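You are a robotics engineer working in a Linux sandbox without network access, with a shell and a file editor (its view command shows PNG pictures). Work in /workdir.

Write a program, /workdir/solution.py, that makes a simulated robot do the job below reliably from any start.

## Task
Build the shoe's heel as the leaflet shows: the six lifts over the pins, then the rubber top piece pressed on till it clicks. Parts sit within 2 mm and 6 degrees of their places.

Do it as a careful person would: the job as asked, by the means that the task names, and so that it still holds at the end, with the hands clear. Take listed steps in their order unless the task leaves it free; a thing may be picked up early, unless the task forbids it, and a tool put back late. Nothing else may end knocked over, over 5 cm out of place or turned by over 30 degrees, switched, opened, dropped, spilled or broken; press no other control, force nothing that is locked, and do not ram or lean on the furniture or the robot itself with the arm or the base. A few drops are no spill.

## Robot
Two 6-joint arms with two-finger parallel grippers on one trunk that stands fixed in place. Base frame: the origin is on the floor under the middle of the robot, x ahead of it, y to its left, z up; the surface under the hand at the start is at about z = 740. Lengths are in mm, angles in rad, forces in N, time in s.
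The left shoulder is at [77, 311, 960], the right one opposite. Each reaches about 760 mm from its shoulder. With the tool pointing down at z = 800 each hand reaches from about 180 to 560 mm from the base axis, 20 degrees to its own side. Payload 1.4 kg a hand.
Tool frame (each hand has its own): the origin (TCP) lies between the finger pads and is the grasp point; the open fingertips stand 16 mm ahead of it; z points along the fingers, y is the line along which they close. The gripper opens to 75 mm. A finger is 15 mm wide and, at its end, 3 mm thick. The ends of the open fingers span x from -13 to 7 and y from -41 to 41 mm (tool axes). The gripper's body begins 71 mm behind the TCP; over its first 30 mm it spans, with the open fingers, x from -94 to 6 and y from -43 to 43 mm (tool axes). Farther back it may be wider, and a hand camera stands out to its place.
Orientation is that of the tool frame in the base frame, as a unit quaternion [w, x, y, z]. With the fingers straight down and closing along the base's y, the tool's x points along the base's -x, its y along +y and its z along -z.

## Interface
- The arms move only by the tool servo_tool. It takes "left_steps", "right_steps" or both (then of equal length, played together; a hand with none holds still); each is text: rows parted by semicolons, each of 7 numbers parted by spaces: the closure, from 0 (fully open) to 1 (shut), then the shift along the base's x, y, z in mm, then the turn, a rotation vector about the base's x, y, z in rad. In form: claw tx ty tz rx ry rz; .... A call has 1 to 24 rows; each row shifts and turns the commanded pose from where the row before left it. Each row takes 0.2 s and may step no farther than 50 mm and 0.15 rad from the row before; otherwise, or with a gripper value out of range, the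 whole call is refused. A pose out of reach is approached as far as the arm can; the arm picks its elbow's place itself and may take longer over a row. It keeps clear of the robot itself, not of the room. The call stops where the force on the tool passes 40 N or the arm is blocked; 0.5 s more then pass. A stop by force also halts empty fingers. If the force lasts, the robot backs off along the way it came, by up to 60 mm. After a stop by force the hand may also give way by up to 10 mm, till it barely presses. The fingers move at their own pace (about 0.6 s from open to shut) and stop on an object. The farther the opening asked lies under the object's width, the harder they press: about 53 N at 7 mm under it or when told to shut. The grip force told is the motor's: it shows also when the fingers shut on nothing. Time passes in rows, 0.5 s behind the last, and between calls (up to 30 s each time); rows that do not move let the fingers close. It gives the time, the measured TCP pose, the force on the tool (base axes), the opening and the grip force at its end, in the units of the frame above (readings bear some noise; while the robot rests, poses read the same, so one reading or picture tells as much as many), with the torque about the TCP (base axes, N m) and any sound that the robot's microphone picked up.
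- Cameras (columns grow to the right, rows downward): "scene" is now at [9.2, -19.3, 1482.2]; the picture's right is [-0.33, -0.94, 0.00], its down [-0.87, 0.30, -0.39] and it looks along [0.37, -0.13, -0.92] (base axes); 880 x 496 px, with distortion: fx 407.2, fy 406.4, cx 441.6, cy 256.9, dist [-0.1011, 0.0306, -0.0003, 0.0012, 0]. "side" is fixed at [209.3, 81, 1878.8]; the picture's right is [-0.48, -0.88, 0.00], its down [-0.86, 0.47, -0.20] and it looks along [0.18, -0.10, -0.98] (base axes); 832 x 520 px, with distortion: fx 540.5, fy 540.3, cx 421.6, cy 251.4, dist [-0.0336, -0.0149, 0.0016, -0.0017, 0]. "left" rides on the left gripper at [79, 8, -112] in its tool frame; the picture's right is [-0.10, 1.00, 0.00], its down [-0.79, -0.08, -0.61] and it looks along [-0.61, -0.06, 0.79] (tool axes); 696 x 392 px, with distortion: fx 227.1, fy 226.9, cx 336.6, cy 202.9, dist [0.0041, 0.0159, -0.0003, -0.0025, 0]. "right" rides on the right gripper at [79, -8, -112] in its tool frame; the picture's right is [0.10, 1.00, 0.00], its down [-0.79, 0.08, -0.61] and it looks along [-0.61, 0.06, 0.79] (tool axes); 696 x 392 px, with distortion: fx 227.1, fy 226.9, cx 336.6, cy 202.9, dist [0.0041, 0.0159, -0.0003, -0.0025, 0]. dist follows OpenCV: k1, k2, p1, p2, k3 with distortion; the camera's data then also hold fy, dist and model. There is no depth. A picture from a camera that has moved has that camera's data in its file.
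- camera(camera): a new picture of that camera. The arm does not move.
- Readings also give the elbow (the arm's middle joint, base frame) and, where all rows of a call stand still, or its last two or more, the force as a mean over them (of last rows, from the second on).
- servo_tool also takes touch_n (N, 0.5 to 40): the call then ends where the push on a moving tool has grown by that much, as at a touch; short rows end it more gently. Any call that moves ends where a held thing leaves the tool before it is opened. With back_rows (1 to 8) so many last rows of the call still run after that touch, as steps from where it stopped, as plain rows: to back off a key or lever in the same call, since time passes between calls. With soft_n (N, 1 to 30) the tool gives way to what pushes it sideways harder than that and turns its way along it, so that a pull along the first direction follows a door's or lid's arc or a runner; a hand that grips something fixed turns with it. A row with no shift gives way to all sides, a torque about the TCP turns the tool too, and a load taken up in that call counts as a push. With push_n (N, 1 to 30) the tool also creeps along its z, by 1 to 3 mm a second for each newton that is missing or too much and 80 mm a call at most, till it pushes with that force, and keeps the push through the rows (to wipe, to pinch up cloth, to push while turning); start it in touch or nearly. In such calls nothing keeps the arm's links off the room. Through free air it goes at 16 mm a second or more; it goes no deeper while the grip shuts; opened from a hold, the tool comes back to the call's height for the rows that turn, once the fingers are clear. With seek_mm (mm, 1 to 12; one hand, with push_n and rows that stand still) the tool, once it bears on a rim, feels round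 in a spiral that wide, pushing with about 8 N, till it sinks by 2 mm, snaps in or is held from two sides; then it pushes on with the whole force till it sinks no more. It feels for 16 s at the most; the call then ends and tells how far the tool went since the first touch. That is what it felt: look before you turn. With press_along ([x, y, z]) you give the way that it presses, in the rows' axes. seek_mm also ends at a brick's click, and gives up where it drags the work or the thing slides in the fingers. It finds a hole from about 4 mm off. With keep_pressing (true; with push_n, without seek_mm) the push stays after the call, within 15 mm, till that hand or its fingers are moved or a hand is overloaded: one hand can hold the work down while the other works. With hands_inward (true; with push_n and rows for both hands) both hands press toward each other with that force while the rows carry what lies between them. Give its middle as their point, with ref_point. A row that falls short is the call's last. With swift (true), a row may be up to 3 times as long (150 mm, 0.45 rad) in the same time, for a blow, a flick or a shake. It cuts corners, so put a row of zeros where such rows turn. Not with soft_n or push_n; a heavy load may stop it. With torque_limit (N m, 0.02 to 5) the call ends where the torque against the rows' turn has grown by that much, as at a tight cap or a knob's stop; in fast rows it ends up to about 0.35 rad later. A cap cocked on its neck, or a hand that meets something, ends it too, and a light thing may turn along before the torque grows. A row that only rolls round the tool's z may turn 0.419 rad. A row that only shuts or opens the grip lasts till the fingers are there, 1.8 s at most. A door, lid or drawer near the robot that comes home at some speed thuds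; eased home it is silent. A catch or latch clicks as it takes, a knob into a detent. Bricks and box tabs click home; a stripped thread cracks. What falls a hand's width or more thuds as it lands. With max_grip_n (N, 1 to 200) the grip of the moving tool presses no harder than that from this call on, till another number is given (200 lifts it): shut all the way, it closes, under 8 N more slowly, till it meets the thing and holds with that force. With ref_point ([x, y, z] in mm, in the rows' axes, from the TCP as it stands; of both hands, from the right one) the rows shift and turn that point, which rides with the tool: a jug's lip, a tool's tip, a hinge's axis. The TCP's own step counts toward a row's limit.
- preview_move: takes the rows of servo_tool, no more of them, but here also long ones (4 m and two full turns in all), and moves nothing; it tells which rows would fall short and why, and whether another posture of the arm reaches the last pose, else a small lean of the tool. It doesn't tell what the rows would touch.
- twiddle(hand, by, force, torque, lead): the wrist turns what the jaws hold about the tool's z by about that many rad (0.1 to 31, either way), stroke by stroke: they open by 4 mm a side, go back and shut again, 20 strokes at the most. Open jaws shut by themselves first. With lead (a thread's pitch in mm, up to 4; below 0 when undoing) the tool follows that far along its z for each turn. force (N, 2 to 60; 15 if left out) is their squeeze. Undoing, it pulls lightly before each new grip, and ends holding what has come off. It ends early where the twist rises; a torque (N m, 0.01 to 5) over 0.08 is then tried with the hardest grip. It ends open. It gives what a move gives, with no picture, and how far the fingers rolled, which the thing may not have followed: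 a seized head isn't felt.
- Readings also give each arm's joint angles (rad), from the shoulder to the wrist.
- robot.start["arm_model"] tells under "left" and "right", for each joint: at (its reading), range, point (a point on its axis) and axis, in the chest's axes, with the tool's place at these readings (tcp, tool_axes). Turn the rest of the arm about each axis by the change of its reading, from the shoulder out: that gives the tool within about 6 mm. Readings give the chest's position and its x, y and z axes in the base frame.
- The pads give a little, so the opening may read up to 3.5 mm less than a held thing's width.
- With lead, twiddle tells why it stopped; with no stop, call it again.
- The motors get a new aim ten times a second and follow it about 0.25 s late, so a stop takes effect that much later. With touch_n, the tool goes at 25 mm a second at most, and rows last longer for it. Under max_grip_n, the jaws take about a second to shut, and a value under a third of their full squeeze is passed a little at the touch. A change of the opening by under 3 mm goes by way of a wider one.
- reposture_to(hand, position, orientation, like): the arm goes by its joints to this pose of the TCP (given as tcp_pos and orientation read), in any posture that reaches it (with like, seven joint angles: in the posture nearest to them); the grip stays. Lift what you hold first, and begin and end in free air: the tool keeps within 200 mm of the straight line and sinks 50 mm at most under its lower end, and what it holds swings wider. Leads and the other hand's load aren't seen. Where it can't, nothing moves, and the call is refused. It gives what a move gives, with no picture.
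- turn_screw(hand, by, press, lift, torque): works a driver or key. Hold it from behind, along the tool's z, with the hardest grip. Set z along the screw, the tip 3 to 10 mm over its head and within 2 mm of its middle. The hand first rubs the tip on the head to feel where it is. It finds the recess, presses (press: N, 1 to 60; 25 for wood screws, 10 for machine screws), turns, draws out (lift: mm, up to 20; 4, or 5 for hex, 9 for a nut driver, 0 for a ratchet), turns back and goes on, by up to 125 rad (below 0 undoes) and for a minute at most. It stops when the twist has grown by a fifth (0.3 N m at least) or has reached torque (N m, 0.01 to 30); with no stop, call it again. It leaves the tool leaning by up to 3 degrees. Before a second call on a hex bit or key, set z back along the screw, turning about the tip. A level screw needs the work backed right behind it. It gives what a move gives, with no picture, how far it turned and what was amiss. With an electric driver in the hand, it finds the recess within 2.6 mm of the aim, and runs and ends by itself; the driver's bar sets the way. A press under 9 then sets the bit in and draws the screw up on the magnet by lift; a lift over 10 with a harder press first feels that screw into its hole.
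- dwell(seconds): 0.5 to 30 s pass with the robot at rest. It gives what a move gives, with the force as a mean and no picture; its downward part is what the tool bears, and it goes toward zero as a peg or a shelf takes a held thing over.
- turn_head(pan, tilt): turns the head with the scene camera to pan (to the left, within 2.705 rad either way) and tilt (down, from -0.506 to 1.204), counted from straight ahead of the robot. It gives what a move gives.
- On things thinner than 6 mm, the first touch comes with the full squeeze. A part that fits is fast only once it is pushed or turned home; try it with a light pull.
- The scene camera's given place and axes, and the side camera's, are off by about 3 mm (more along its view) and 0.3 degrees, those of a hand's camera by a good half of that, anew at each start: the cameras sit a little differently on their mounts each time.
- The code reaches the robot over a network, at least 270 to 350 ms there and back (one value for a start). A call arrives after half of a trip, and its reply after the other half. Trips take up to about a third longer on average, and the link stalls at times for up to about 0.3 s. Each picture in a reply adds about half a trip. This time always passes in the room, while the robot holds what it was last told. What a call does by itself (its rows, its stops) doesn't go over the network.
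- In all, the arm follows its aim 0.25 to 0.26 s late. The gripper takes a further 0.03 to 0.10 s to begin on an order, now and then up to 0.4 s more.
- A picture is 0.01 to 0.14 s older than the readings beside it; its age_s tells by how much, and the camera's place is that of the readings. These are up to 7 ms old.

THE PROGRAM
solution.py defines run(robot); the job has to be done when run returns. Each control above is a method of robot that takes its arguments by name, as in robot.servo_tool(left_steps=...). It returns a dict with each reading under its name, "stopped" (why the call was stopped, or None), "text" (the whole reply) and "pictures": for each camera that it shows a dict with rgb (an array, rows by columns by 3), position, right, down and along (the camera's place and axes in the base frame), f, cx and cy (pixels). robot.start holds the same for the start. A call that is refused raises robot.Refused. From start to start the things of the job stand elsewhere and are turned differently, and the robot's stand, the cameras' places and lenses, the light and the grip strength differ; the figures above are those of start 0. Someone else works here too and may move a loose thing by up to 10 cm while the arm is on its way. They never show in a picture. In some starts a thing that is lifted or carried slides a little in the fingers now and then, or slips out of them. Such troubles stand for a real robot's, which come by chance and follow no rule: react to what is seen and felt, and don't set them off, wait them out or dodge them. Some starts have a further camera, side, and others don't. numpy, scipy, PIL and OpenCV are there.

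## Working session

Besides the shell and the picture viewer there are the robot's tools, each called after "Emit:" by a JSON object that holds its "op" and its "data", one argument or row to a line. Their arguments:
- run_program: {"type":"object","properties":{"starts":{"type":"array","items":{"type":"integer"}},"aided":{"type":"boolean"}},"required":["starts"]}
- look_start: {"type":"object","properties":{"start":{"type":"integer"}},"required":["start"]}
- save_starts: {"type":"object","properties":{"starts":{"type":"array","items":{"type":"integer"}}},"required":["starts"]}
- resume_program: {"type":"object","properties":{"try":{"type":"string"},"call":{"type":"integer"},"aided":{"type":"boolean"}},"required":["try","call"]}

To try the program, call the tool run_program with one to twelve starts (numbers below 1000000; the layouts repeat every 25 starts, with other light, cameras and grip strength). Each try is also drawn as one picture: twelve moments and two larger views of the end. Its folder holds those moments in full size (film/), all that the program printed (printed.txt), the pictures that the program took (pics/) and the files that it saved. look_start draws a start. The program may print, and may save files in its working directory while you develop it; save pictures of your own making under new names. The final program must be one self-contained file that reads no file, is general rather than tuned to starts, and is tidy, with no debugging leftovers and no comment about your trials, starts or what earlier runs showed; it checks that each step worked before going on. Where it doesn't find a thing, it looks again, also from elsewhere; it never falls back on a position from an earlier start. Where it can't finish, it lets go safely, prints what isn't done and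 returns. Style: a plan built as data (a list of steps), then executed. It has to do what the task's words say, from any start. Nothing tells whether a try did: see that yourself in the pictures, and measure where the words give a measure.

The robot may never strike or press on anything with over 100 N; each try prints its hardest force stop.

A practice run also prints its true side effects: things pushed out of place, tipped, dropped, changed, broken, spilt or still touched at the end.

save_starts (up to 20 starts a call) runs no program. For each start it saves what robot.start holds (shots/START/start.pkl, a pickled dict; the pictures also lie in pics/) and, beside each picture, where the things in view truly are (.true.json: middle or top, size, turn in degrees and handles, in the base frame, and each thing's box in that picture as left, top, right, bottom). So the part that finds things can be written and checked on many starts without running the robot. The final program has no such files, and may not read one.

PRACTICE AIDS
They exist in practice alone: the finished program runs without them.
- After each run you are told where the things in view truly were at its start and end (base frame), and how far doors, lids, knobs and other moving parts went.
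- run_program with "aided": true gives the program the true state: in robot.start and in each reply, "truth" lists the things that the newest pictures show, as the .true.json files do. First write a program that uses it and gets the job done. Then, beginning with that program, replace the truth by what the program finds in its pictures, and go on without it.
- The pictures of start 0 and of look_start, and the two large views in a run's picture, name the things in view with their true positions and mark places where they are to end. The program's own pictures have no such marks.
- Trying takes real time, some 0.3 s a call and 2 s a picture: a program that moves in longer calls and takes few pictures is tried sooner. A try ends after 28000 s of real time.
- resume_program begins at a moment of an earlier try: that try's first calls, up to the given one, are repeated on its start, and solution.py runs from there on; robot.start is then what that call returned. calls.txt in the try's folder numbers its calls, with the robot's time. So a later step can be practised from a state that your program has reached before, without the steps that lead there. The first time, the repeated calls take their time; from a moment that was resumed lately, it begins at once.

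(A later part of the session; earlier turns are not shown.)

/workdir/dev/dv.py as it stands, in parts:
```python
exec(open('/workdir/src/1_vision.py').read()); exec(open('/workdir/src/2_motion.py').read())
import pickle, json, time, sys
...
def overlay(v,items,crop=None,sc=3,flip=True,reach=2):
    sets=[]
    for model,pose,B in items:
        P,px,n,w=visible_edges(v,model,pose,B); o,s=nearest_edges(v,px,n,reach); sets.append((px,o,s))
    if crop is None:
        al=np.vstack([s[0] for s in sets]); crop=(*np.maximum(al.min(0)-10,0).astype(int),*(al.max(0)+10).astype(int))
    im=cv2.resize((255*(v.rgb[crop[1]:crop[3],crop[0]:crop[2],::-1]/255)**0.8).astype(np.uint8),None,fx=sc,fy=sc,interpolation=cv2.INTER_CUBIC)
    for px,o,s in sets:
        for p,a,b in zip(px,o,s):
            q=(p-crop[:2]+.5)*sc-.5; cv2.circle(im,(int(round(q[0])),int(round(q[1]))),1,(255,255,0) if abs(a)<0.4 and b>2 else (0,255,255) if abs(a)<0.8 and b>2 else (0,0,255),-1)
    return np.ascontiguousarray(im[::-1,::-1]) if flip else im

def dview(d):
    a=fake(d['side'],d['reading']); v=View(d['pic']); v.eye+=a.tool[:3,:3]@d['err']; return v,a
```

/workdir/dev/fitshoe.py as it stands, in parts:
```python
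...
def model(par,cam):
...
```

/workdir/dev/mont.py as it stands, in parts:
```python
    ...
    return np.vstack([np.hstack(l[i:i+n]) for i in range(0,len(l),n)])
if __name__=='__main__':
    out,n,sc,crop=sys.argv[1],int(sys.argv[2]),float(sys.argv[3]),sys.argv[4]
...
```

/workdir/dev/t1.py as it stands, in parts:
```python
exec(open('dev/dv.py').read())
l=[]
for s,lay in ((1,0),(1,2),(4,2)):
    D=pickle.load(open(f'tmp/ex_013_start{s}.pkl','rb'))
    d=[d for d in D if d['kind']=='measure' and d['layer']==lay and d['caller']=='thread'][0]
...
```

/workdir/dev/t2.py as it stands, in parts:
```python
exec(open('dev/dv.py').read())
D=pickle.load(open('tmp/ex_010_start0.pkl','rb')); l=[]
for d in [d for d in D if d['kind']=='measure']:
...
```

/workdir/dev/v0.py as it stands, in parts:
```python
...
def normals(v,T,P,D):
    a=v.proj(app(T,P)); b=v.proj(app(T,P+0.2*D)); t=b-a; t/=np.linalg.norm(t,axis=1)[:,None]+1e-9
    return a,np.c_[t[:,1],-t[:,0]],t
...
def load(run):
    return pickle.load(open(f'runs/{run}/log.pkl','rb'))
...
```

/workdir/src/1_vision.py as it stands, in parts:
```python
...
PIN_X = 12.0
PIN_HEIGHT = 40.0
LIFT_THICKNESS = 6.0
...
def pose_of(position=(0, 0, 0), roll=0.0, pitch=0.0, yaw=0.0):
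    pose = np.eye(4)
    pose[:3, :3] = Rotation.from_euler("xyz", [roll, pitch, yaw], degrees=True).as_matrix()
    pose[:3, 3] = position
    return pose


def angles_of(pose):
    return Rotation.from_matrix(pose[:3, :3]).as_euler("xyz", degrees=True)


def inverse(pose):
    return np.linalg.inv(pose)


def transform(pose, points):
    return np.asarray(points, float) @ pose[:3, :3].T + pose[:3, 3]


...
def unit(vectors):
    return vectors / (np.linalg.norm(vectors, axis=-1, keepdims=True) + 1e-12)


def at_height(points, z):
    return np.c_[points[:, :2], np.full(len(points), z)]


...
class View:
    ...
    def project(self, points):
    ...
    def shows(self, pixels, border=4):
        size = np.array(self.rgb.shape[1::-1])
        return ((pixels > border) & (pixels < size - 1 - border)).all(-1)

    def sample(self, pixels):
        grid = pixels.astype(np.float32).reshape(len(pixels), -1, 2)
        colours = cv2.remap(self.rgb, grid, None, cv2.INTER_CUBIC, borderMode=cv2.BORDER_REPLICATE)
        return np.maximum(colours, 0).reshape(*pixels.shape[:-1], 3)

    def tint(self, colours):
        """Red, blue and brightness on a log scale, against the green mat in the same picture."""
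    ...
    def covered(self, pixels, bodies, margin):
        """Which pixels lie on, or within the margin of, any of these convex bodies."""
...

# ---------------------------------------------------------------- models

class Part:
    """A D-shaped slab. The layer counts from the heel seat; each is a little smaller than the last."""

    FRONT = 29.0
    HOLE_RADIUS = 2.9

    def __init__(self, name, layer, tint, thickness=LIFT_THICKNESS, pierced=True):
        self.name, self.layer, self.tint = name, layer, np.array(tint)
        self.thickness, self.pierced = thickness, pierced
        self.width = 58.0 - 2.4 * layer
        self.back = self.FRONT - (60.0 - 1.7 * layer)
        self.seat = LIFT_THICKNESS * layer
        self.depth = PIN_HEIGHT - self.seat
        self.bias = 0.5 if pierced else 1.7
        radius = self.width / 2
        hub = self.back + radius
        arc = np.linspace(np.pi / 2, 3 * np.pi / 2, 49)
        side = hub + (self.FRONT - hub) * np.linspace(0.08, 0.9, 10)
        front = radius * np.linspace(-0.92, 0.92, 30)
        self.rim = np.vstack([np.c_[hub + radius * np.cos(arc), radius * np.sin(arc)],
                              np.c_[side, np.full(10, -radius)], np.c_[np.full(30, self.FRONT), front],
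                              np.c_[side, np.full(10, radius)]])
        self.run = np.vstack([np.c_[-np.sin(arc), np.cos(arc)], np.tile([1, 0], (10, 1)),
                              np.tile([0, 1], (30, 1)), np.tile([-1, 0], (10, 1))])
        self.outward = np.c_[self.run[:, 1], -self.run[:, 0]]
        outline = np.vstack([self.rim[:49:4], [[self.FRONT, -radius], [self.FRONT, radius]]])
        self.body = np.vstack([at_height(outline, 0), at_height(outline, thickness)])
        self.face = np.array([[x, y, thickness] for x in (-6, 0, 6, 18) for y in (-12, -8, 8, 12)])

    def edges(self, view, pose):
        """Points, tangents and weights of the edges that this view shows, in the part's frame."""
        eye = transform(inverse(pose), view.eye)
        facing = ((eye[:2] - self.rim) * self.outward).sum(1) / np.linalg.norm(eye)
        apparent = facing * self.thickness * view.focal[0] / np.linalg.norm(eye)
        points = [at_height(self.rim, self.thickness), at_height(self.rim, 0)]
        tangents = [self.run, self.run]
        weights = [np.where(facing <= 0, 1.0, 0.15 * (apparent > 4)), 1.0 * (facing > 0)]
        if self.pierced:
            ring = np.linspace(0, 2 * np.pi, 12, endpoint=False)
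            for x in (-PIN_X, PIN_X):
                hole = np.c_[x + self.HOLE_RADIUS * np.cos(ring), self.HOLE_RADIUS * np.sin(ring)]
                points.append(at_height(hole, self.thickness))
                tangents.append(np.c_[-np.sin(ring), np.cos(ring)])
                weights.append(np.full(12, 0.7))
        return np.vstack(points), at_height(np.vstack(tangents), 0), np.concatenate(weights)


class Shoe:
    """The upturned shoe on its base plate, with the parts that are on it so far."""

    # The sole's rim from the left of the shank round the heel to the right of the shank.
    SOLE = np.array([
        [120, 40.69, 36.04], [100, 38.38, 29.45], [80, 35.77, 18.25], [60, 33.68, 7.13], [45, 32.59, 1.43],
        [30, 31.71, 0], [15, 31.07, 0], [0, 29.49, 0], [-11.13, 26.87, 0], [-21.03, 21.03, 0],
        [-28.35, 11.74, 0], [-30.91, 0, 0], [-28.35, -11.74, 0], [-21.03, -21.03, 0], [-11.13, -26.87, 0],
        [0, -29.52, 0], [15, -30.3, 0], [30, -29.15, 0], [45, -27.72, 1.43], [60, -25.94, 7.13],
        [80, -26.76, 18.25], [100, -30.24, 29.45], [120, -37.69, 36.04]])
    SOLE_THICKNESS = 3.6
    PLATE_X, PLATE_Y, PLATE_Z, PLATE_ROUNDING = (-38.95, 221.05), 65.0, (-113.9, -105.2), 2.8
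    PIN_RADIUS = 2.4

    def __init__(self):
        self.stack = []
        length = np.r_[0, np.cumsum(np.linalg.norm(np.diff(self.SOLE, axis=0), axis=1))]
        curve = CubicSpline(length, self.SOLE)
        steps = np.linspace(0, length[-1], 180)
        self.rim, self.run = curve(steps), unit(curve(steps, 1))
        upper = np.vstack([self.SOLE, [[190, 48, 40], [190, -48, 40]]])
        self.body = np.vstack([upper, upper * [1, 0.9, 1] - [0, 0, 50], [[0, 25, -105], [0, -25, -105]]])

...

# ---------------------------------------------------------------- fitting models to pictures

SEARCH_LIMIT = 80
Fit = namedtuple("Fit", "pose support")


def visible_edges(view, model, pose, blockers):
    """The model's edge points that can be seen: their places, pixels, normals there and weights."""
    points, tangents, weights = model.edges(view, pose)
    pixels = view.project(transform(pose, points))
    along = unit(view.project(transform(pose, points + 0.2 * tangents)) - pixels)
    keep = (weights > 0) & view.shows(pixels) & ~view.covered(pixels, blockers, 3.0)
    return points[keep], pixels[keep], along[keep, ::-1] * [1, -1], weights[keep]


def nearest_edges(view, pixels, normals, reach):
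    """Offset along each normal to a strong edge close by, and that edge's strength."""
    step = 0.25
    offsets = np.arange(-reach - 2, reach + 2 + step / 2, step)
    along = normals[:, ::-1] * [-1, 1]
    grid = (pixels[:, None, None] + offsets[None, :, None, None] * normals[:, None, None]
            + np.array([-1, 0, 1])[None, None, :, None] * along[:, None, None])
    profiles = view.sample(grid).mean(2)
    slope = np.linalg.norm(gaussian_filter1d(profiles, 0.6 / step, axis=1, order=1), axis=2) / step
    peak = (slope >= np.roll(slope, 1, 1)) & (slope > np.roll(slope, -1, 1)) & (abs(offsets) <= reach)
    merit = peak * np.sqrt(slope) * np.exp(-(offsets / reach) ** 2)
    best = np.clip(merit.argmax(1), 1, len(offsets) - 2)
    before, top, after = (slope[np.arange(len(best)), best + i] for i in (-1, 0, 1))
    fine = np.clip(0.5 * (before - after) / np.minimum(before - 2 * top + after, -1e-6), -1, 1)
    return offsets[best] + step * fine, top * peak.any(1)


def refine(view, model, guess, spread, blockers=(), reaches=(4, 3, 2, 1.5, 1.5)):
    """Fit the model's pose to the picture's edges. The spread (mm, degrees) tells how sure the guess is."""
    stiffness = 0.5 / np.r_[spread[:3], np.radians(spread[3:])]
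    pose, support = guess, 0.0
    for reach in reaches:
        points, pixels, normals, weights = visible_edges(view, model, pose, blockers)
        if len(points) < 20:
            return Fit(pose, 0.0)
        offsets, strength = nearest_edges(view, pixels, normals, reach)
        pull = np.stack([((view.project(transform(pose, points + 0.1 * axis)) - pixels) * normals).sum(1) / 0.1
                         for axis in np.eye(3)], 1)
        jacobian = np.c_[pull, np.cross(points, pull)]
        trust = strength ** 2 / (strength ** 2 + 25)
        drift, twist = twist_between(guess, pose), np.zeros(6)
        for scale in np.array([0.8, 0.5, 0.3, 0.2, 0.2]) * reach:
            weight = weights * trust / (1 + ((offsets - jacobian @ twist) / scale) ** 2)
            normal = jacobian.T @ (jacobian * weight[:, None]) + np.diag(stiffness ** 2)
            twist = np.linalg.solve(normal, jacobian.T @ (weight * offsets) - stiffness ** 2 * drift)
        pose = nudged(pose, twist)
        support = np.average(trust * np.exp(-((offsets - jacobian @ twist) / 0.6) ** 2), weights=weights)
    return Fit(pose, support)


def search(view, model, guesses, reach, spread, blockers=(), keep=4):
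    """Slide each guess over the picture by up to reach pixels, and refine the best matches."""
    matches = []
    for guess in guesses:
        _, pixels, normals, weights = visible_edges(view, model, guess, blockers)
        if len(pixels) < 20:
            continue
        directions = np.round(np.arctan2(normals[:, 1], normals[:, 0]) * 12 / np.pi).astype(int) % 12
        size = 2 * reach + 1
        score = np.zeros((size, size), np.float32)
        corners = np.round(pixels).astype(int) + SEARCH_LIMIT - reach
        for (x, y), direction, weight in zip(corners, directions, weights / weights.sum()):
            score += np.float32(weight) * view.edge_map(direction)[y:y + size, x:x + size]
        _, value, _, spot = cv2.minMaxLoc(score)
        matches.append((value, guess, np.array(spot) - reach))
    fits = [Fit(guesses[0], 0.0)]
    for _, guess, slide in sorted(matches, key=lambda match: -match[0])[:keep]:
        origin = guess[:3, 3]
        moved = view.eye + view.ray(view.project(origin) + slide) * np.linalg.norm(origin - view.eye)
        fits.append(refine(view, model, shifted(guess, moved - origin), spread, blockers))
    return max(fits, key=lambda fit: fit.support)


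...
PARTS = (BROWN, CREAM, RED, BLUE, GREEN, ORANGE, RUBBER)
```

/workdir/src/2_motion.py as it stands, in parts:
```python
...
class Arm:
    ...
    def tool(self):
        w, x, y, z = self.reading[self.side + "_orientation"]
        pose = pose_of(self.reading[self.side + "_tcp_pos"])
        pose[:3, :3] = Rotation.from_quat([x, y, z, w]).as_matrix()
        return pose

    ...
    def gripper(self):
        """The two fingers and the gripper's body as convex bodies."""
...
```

View /workdir/tmp/a.png

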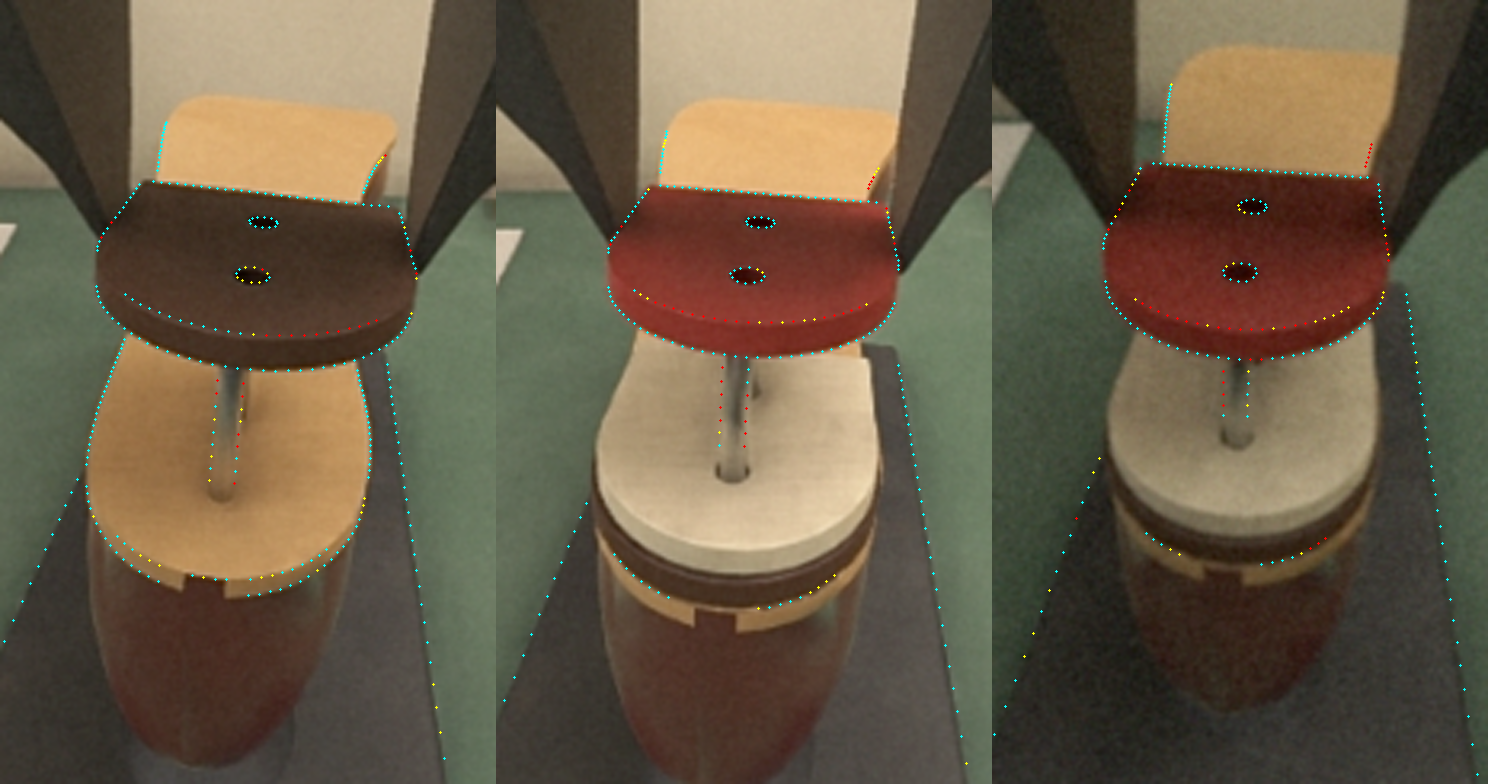

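```bash
cd /workdir && cp src/1_vision.py tmp/1_vision_v1.py && python - <<'E'
s=open('src/1_vision.py').read()
s=s.replace('''# ---------------------------------------------------------------- models
''','''# ---------------------------------------------------------------- models

def edge_set(points, tangents, weights, contrast=(0, 0, 0)):
    """Rows of point, tangent, weight and, where it is known, the change of colour going outwards."""
    columns = (points, tangents, np.reshape(weights, (-1, 1)), unit(np.array(contrast, float)))
    return np.hstack([np.broadcast_to(column, (len(points), np.shape(column)[-1])) for column in columns])


def colour_of(tint):
    """The usual colour of something with this tint."""
    red, blue, brightness = tint
    return np.array([93, 120, 93]) * np.exp(np.array([red, 0, blue]) + brightness - (red + blue) / 3)

''')
a=s.index('    def edges(self, view, pose):\n        """Points, tangents and weights of the edges that this view shows, in the part'); b=s.index('class Shoe:')
s=s[:a]+'''    def edges(self, view, pose):
        """The edges that this view shows, in the part's frame."""
        eye = transform(inverse(pose), view.eye)
        facing = ((eye - self.rim) * self.outward).sum(1) / np.linalg.norm(eye)
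        apparent = facing * self.thickness * view.focal[0] / np.linalg.norm(eye)
        sets = [edge_set(self.rim + [0, 0, self.thickness], self.run, np.where(facing <= 0, 1, 0.15 * (apparent > 4))),
                edge_set(self.rim, self.run, facing > 0)]
        if self.pierced:
            angles = np.arange(12) * np.pi / 6
            ring = np.c_[np.cos(angles), np.sin(angles), np.zeros(12)]
            sets += [edge_set(self.HOLE_RADIUS * ring + [x, 0, self.thickness], np.cross([0, 0, 1], ring), 0.7)
                     for x in (-PIN_X, PIN_X)]
        return np.vstack(sets)


'''+s[b:]
s=s.replace('''        self.rim = np.vstack([np.c_[hub + radius * np.cos(arc), radius * np.sin(arc)],
                              np.c_[side, np.full(10, -radius)], np.c_[np.full(30, self.FRONT), front],
                              np.c_[side, np.full(10, radius)]])
        self.run = np.vstack([np.c_[-np.sin(arc), np.cos(arc)], np.tile([1, 0], (10, 1)),
                              np.tile([0, 1], (30, 1)), np.tile([-1, 0], (10, 1))])
        self.outward = np.c_[self.run[:, 1], -self.run[:, 0]]
        outline = np.vstack([self.rim[:49:4], [[self.FRONT, -radius], [self.FRONT, radius]]])
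        self.body = np.vstack([at_height(outline, 0), at_height(outline, thickness)])
''','''        self.rim = at_height(np.vstack([np.c_[hub + radius * np.cos(arc), radius * np.sin(arc)],
                                        np.c_[side, np.full(10, -radius)], np.c_[np.full(30, self.FRONT), front],
                                        np.c_[side, np.full(10, radius)]]), 0)
        self.outward = at_height(np.vstack([np.c_[np.cos(arc), np.sin(arc)], np.tile([0, -1], (10, 1)),
                                            np.tile([1, 0], (30, 1)), np.tile([0, 1], (10, 1))]), 0)
        self.run = np.cross([0, 0, 1], self.outward)
        outline = np.vstack([self.rim[:49:4], [[self.FRONT, -radius, 0], [self.FRONT, radius, 0]]])
        self.body = np.vstack([outline, at_height(outline, thickness)])
''')
a=s.index('    def edges(self, view, pose):\n        """Points, tangents and weights of the edges that this view shows, in the shoe'); b=s.index('# ---------------------------------------------------------------- fitting')
s=s[:a]+'''    def edges(self, view, pose):
        """The edges that this view shows, in the shoe's frame."""
        eye = transform(inverse(pose), view.eye)
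        stack = [transform(pose, part.body + [0, 0, part.seat]) for part in self.stack]
        sole, plate = self.sole_edges(eye), self.plate_edges(eye)
        for edges, blockers in ((sole, stack), (plate, stack + [transform(pose, self.body)])):
            edges[view.covered(view.project(transform(pose, edges[:, :3])), blockers, 2.0), 6] = 0
        return np.vstack([sole, plate, self.pin_edges(eye), *self.stack_edges(eye)])

    def sole_edges(self, eye):
        facing = (unit(eye - self.rim) * np.cross(self.run, [0, 0, 1])).sum(1)
        seam = abs(self.rim[:, 1]) < 7
        upper = np.where((facing <= 0) | (abs(self.rim[:, 1]) < 4), 1.0, 0.3 * (facing > 0.4) * ~seam)
        darker = -colour_of(self.SOLE_TINT)
        return np.vstack([edge_set(self.rim, self.run, upper, darker),
                          edge_set(self.rim - [0, 0, self.SOLE_THICKNESS], self.run, (facing > 0) & ~seam, darker)])

    def plate_edges(self, eye):
        radius = self.PLATE_ROUNDING
        near, far, half = self.PLATE_X[0] + radius, self.PLATE_X[1] - radius, self.PLATE_Y - radius
        corners = np.array([[near, half, 0], [near, -half, 0], [far, -half, 0], [far, half, 0]])
        sets = []
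        for start, end in zip(corners, np.roll(corners, -1, 0)):
            run = unit(end - start)
            outward = np.cross(run, [0, 0, 1])
            height = self.PLATE_Z[0] + radius if (eye - start) @ outward > 0 else self.PLATE_Z[1] - radius
            axis = start + np.outer(np.linspace(0.04, 0.96, 36), end - start) + [0, 0, height]
            sideways = unit(np.cross(run, eye - axis))
            sets.append(edge_set(axis + radius * sideways * np.sign(sideways @ outward)[:, None], run, 1.0))
        return np.vstack(sets)

    def pin_edges(self, eye):
        heights = np.linspace(3, PIN_HEIGHT - 6, 12)
        sideways = self.PIN_RADIUS * unit(np.array([-eye[1], eye[0] + PIN_X, 0]))
        axis = np.c_[np.full(12, -PIN_X), np.zeros(12), heights]
        bare = heights > LIFT_THICKNESS * len(self.stack) + 2
        return np.vstack([edge_set(axis + side * sideways, [0, 0, 1], 0.5 * bare) for side in (-1, 1)])

    def stack_edges(self, eye):
        below = self.SOLE_TINT
        for part in self.stack:
            points = at_height(part.rim, part.seat)
            facing = (unit(eye - points) * part.outward).sum(1)
            yield edge_set(points, part.run, STACKW * (facing > 0.15), colour_of(below) - colour_of(part.tint))
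            below = part.tint


class OpenFingers:
    """The outline of the open fingers as their own hand's camera sees it, in the tool's frame."""

    def edges(self, view, pose):
        along = np.linspace(0.06, 1, 16)[:, None]
        sets = [edge_set(np.array([[8.2, 38.2, 11.3], [8.2, 39.8, 11.3]]), [0, 1, 0], 1.0)]
        for tip, root, bow in np.array([[[-8.0, 37.5, 11.3], [-35.9, 37.5, -30], [-1.2, 0, 0]],
                                        [[8.2, 40.1, 11.3], [8.2, 50.45, -30], [0, -2.2, 0]]]):
            sets.append(edge_set(tip + along * (root - tip) + 4 * along * (1 - along) * bow, unit(root - tip), 1.0))
        finger = np.vstack(sets)
        return np.vstack([finger, finger * [1, -1, 1, 1, -1, 1, 1, 1, 1, 1]])

STACKW=0.7

'''+s[b:]
s=s.replace("    SOLE_THICKNESS = 3.6\n","    SOLE_THICKNESS = 3.6\n    SOLE_TINT = (0.55, -0.25, 0.5)\n")
a=s.index('def visible_edges'); b=s.index('def refine')
s=s[:a]+'''def visible_edges(view, model, pose, blockers):
    """The model's edges that can be seen, with their pixels and their outward normals there."""
    edges = model.edges(view, pose)
    edges = edges[edges[:, 6] > 0]
    pixels = view.project(transform(pose, edges[:, :3]))
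    along = unit(view.project(transform(pose, edges[:, :3] + 0.2 * edges[:, 3:6])) - pixels)
    keep = view.shows(pixels) & ~view.covered(pixels, blockers, 3.0)
    return edges[keep], pixels[keep], along[keep, ::-1] * [-1, 1]


def nearest_edges(view, pixels, normals, contrasts, reach):
    """Offset along each normal to a strong edge of the right kind close by, and that edge's strength."""
    step = 0.25
    offsets = np.arange(-reach - 2, reach + 2 + step / 2, step)
    along = normals[:, ::-1] * [-1, 1]
    grid = (pixels[:, None, None] + offsets[None, :, None, None] * normals[:, None, None]
            + np.array([-1, 0, 1])[None, None, :, None] * along[:, None, None])
    change = gaussian_filter1d(view.sample(grid).mean(2), 0.6 / step, axis=1, order=1) / step
    slope = np.where(contrasts.any(1)[:, None], np.maximum((change * contrasts[:, None]).sum(2), 0),
                     np.linalg.norm(change, axis=2))
    peak = (slope >= np.roll(slope, 1, 1)) & (slope > np.roll(slope, -1, 1)) & (abs(offsets) <= reach)
    merit = peak * np.sqrt(slope) * np.exp(-(offsets / reach) ** 2)
    best = np.clip(merit.argmax(1), 1, len(offsets) - 2)
    before, top, after = (slope[np.arange(len(best)), best + i] for i in (-1, 0, 1))
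    fine = np.clip(0.5 * (before - after) / np.minimum(before - 2 * top + after, -1e-6), -1, 1)
    return offsets[best] + step * fine, top * peak.any(1)


'''+s[b:]
s=s.replace('''        points, pixels, normals, weights = visible_edges(view, model, pose, blockers)
        if len(points) < 20:
            return Fit(pose, 0.0)
        offsets, strength = nearest_edges(view, pixels, normals, reach)
''','''        edges, pixels, normals = visible_edges(view, model, pose, blockers)
        if len(edges) < 20:
            return Fit(pose, 0.0)
        points, weights = edges[:, :3], edges[:, 6]
        offsets, strength = nearest_edges(view, pixels, normals, edges[:, 7:], reach)
''')
s=s.replace("        _, pixels, normals, weights = visible_edges(view, model, guess, blockers)","        edges, pixels, normals = visible_edges(view, model, guess, blockers)")
s=s.replace("zip(corners, directions, weights / weights.sum())","zip(corners, directions, edges[:, 6] / edges[:, 6].sum())")
open('src/1_vision.py','w').write(s)
s=open('dev/dv.py').read()
s=s.replace("P,px,n,w=visible_edges(v,model,pose,B); o,s=nearest_edges(v,px,n,reach)","E,px,n=visible_edges(v,model,pose,B); o,s=nearest_edges(v,px,n,E[:,7:],reach)")
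open('dev/dv.py','w').write(s)
E
cat > dev/t3.py <<'E'
# threaded-state scatter of the measured relative position
exec(open('dev/dv.py').read())
RUNS=['010_start0']+[f'013_start{s}' for s in (1,2,3,4,5,12)]
def tipsof(S): return pose_of(transform(S,(0,0,40)),yaw=angles_of(S)[2])
def evaluate(prep=lambda v:v,verbose=False):
    R=np.full((len(RUNS),7,4,3),np.nan)
    for i,r in enumerate(RUNS):
        D=[d for d in pickle.load(open(f'tmp/ex_{r}.pkl','rb')) if d['kind']=='measure']; S=None; S0=None
        for k,d in enumerate(D):
            v,a=dview(d); v=prep(v); part=PARTS[d['layer']]; shoe=Shoe(); shoe.stack=list(PARTS[:d['n']])
            f=refine(v,part,a.tool@d['hold'],(5,5,5,4,6,4)); P=f.pose; B=a.gripper()+[transform(P,part.body)]
            g=refine(v,shoe,d['heel'] if S is None else S,(3,3,3,2,2,2),B)
            t=[t for t in d['truth'] if t['name'].startswith(part.name.split()[0]) and 'tray' not in t['name']][0]
            if t['centre'][2]<885: continue
            S=g.pose
            if k==1: S0=S
            if t['centre'][2]<(901.5 if d['layer']==6 else 899.5) and t['tilt']<3:
                R[i,d['layer'],0]=(inverse(tipsof(S))@P)[:3,3]; R[i,d['layer'],1]=(inverse(tipsof(S0))@P)[:3,3]; R[i,d['layer'],2]=(inverse(tipsof(S0))@tipsof(S))[:3,3]; R[i,d['layer'],3]=f.support,g.support,0
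    return R
def report(R):
    for j,n in enumerate(('refit','memory','heel drift')):
        for ax in (0,1):
            X=R[:,:,j,ax]; m=np.nanmean(X,0); Y=X-m; st=np.nanmean(Y,1)
            print(n,'xy'[ax],'by layer',m,'start means sd %.2f, rest sd %.2f, total %.2f'%(st.std(),np.nanstd(Y-st[:,None]),np.nanstd(Y)))
    print('support',np.nanmin(R[:,:,3,0],0),np.nanmin(R[:,:,3,1],0))
if __name__=='__main__':
    for g in (1,1.6,2.2):
        def prep(v): v.rgb=(110*(v.rgb/110)**g/g**0.5).astype(np.float32); return v
        print('gamma',g); R=evaluate(prep); report(R)
        if g==1: print(R[:,:,0,0]); print(R[:,:,1,0])
E
export OMP_NUM_THREADS=1 OPENBLAS_NUM_THREADS=1; python dev/t3.py
```

```text
gamma 1
refit x by layer [ 1.42  0.35  0.44 -0.41  0.33 -1.    1.31] start means sd 0.25, rest sd 0.46, total 0.53
refit y by layer [-0.08 -0.15 -0.08 -0.13 -0.04 -0.12 -0.07] start means sd 0.41, rest sd 0.37, total 0.55
memory x by layer [ 1.13  0.14  0.51 -0.08  0.82 -0.18  1.99] start means sd 1.07, rest sd 0.44, total 1.19
memory y by layer [0.13 0.3  0.52 0.54 0.54 0.36 0.29] start means sd 0.26, rest sd 0.37, total 0.45
heel drift x by layer [-0.29 -0.21  0.07  0.33  0.49  0.81  0.67] start means sd 0.88, rest sd 0.46, total 1.01
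heel drift y by layer [0.21 0.45 0.6  0.67 0.58 0.49 0.37] start means sd 0.51, rest sd 0.38, total 0.63
support [0.64 0.74 0.68 0.67 0.63 0.78 0.77] [0.65 0.57 0.6  0.6  0.55 0.52 0.54]
[[ 1.36  0.31  0.04 -0.49  1.15 -0.4    nan]
 [ 1.24  0.68  0.21 -1.33  0.33 -0.62   nan]
 [-0.43  0.4  -0.15 -0.58  0.28 -1.39  0.64]
 [ 1.47  0.35  0.74 -0.02  0.11 -0.9   1.3 ]
 [ 1.75 -0.32  0.35  0.21 -0.07 -0.82   nan]
 [ 2.56  1.31  0.96 -0.23  0.18 -1.76  1.86]
 [ 2.01 -0.26  0.95 -0.43   nan -1.09  1.45]]
[[ 0.97  0.18  0.13 -0.53  1.84  0.23   nan]
 [ 1.22  0.74  0.62 -0.03  0.39  1.5    nan]
 [-0.77 -1.61 -1.93 -2.07 -1.03 -2.85  0.23]
 [ 1.11  0.1   0.77  0.45  0.05  0.07  1.83]
 [ 2.52  0.45  1.36  0.93  1.58  0.58   nan]
 [ 2.87  1.64  2.46  1.55  2.08  0.81  3.93]
 [-0.03 -0.52  0.13 -0.89   nan -1.62  1.96]]
gamma 1.6
refit x by layer [ 0.84  0.61  0.09 -0.25  0.17 -0.47  1.11] start means sd 0.24, rest sd 0.45, total 0.51
refit y by layer [-0.11 -0.16 -0.15 -0.15 -0.03  0.02 -0.1 ] start means sd 0.40, rest sd 0.39, total 0.56
memory x by layer [ 0.66  0.13 -0.09 -0.3   0.41 -0.07  1.17] start means sd 0.96, rest sd 0.42, total 1.07
memory y by layer [0.07 0.27 0.43 0.48 0.46 0.34 0.17] start means sd 0.24, rest sd 0.37, total 0.44
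heel drift x by layer [-0.18 -0.48 -0.19 -0.05  0.24  0.4   0.07] start means sd 0.81, rest sd 0.38, total 0.90
heel drift y by layer [0.18 0.42 0.57 0.63 0.48 0.32 0.27] start means sd 0.50, rest sd 0.38, total 0.62
support [0.59 0.73 0.67 0.62 0.56 0.77 0.69] [0.53 0.59 0.61 0.61 0.56 0.53 0.58]
gamma 2.2
refit x by layer [ 0.44  0.79  0.03 -0.22  0.09  0.02  0.95] start means sd 0.30, rest sd 0.45, total 0.54
refit y by layer [-0.16 -0.18 -0.16 -0.15 -0.04  0.04 -0.12] start means sd 0.40, rest sd 0.38, total 0.55
memory x by layer [ 0.21  0.15 -0.43 -0.58  0.01  0.09  0.54] start means sd 0.87, rest sd 0.44, total 1.00
memory y by layer [0.01 0.25 0.39 0.43 0.38 0.31 0.08] start means sd 0.23, rest sd 0.37, total 0.43
heel drift x by layer [-0.23 -0.64 -0.46 -0.36 -0.07  0.08 -0.41] start means sd 0.72, rest sd 0.37, total 0.82
heel drift y by layer [0.18 0.43 0.55 0.58 0.42 0.28 0.2 ] start means sd 0.47, rest sd 0.37, total 0.59
support [0.54 0.71 0.61 0.53 0.47 0.74 0.63] [0.54 0.56 0.59 0.53 0.54 0.48 0.53]
```

```bash
cd /workdir && python - <<'E'
s=open('src/1_vision.py').read()
s=s.replace('''    change = gaussian_filter1d(view.sample(grid).mean(2), 0.6 / step, axis=1, order=1) / step
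''','''    profiles = view.sample(grid).mean(2) + 4
    level = profiles.mean(1, keepdims=True)
    light = level * (profiles / level) ** GAMMA / GAMMA
    change = gaussian_filter1d(light, 0.6 / step, axis=1, order=1) / step
''')
s=s.replace("SEARCH_LIMIT = 80\n","SEARCH_LIMIT = 80\nGAMMA = 2.0\n")
s=s.replace("[0, 0, 1], 0.5 * bare)","[0, 0, 1], PINW * bare)").replace("STACKW=0.7","STACKW=0.7;PINW=0.5")
open('src/1_vision.py','w').write(s)
E
cat > dev/t4.py <<'E'
__name__='x'; exec(open('dev/t3.py').read())
for GAMMA,PINW,STACKW in eval(sys.argv[1]):
    print('--',GAMMA,PINW,STACKW); R=evaluate(); report(R)
E
export OMP_NUM_THREADS=1 OPENBLAS_NUM_THREADS=1; python dev/t4.py "[(2.2,.5,.7),(2.2,0,.7),(1.8,0,.7)]" > tmp/o1.txt & python dev/t4.py "[(2.2,0,.3),(2.2,0,1.5),(2.6,0,.7)]" > tmp/o2.txt; wait; cat tmp/o1.txt tmp/o2.txt | grep -v "drift\|memory y"
```

```text
-- 2.2 0.5 0.7
refit x by layer [ 0.56  0.79  0.24 -0.09  0.27  0.05  0.91] start means sd 0.29, rest sd 0.43, total 0.52
refit y by layer [-0.17 -0.16 -0.17 -0.13 -0.    0.04 -0.11] start means sd 0.40, rest sd 0.37, total 0.55
memory x by layer [ 0.34  0.19 -0.21 -0.46  0.13  0.06  0.5 ] start means sd 0.86, rest sd 0.42, total 0.98
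support [0.63 0.71 0.7  0.66 0.62 0.76 0.71] [0.59 0.64 0.63 0.54 0.55 0.55 0.57]
-- 2.2 0 0.7
refit x by layer [ 0.56  0.72  0.24 -0.12  0.27  0.05  0.91] start means sd 0.30, rest sd 0.43, total 0.53
refit y by layer [-0.17 -0.36 -0.16 -0.16 -0.    0.04 -0.12] start means sd 0.43, rest sd 0.36, total 0.56
memory x by layer [ 0.34  0.19 -0.21 -0.46  0.13  0.06  0.5 ] start means sd 0.86, rest sd 0.42, total 0.98
support [0.63 0.71 0.7  0.66 0.62 0.76 0.71] [0.59 0.65 0.62 0.57 0.55 0.55 0.57]
-- 1.8 0 0.7
refit x by layer [ 0.76  0.56  0.21 -0.18  0.22 -0.27  1.05] start means sd 0.29, rest sd 0.43, total 0.52
refit y by layer [-0.14 -0.36 -0.16 -0.15 -0.01  0.03 -0.1 ] start means sd 0.43, rest sd 0.36, total 0.57
memory x by layer [ 0.57  0.15 -0.05 -0.35  0.32 -0.03  0.93] start means sd 0.92, rest sd 0.42, total 1.04
support [0.64 0.72 0.71 0.67 0.63 0.77 0.73] [0.57 0.63 0.64 0.6  0.56 0.56 0.59]
-- 2.2 0 0.3
refit x by layer [0.56 1.13 0.63 0.38 0.82 0.58 1.22] start means sd 0.30, rest sd 0.40, total 0.50
refit y by layer [-0.17 -0.18 -0.29 -0.12 -0.07 -0.   -0.08] start means sd 0.42, rest sd 0.35, total 0.55
memory x by layer [ 0.34  0.19 -0.21 -0.46  0.13  0.06  0.5 ] start means sd 0.86, rest sd 0.42, total 0.98
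support [0.63 0.71 0.7  0.66 0.62 0.76 0.71] [0.59 0.68 0.66 0.63 0.59 0.53 0.54]
-- 2.2 0 1.5
refit x by layer [ 0.56  0.47  0.09 -0.33  0.01 -0.26  0.86] start means sd 0.35, rest sd 0.40, total 0.53
refit y by layer [-0.17 -0.3  -0.11 -0.14 -0.02 -0.08 -0.08] start means sd 0.44, rest sd 0.33, total 0.54
memory x by layer [ 0.34  0.19 -0.21 -0.46  0.13  0.06  0.5 ] start means sd 0.86, rest sd 0.42, total 0.98
support [0.63 0.71 0.7  0.66 0.62 0.76 0.71] [0.59 0.64 0.65 0.59 0.56 0.54 0.56]
-- 2.6 0 0.7
refit x by layer [ 0.04  0.87  0.25 -0.03  0.32  0.35  0.84] start means sd 0.32, rest sd 0.49, total 0.59
refit y by layer [-0.21 -0.35 -0.18 -0.13 -0.02  0.02 -0.09] start means sd 0.43, rest sd 0.35, total 0.55
memory x by layer [-0.16 -0.06 -0.63 -0.84 -0.36 -0.12 -0.35] start means sd 1.00, rest sd 0.46, total 1.12
support [0.63 0.69 0.7  0.65 0.62 0.75 0.68] [0.62 0.66 0.61 0.54 0.55 0.52 0.53]
```

```bash
cd /workdir; ls; wc -l src/*.py dev/*.py; cat build.sh
```

```text
__pycache__
build.sh
dev
pics
runs
shots
solution.py
src
start0
tmp
  431 src/1_vision.py
  170 src/2_motion.py
  343 src/3_task.py
   21 dev/dv.py
   42 dev/exp1.py
   23 dev/exp2.py
   20 dev/exp3.py
   13 dev/exp4.py
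   31 dev/expbase.py
   21 dev/extract.py
   27 dev/fitfinger.py
   58 dev/fitshoe.py
   40 dev/hook.py
   31 dev/kin.py
   18 dev/mont.py
    8 dev/t1.py
   16 dev/t2.py
   30 dev/t3.py
    3 dev/t4.py
   21 dev/t_dry.py
   10 dev/t_mount.py
   12 dev/t_survey.py
   54 dev/v0.py
   25 dev/xlib.py
 1468 total
#!/bin/bash
# build.sh dev [extra files] | build.sh final
cd /workdir
if [ "$1" = final ]; then cat src/1_vision.py src/2_motion.py src/3_task.py | grep -v '#dbg$' > solution.py
else shift; cat src/1_vision.py src/2_motion.py src/3_task.py dev/hook.py "$@" > solution.py; fi
python -m py_compile solution.py && wc -l solution.py
```

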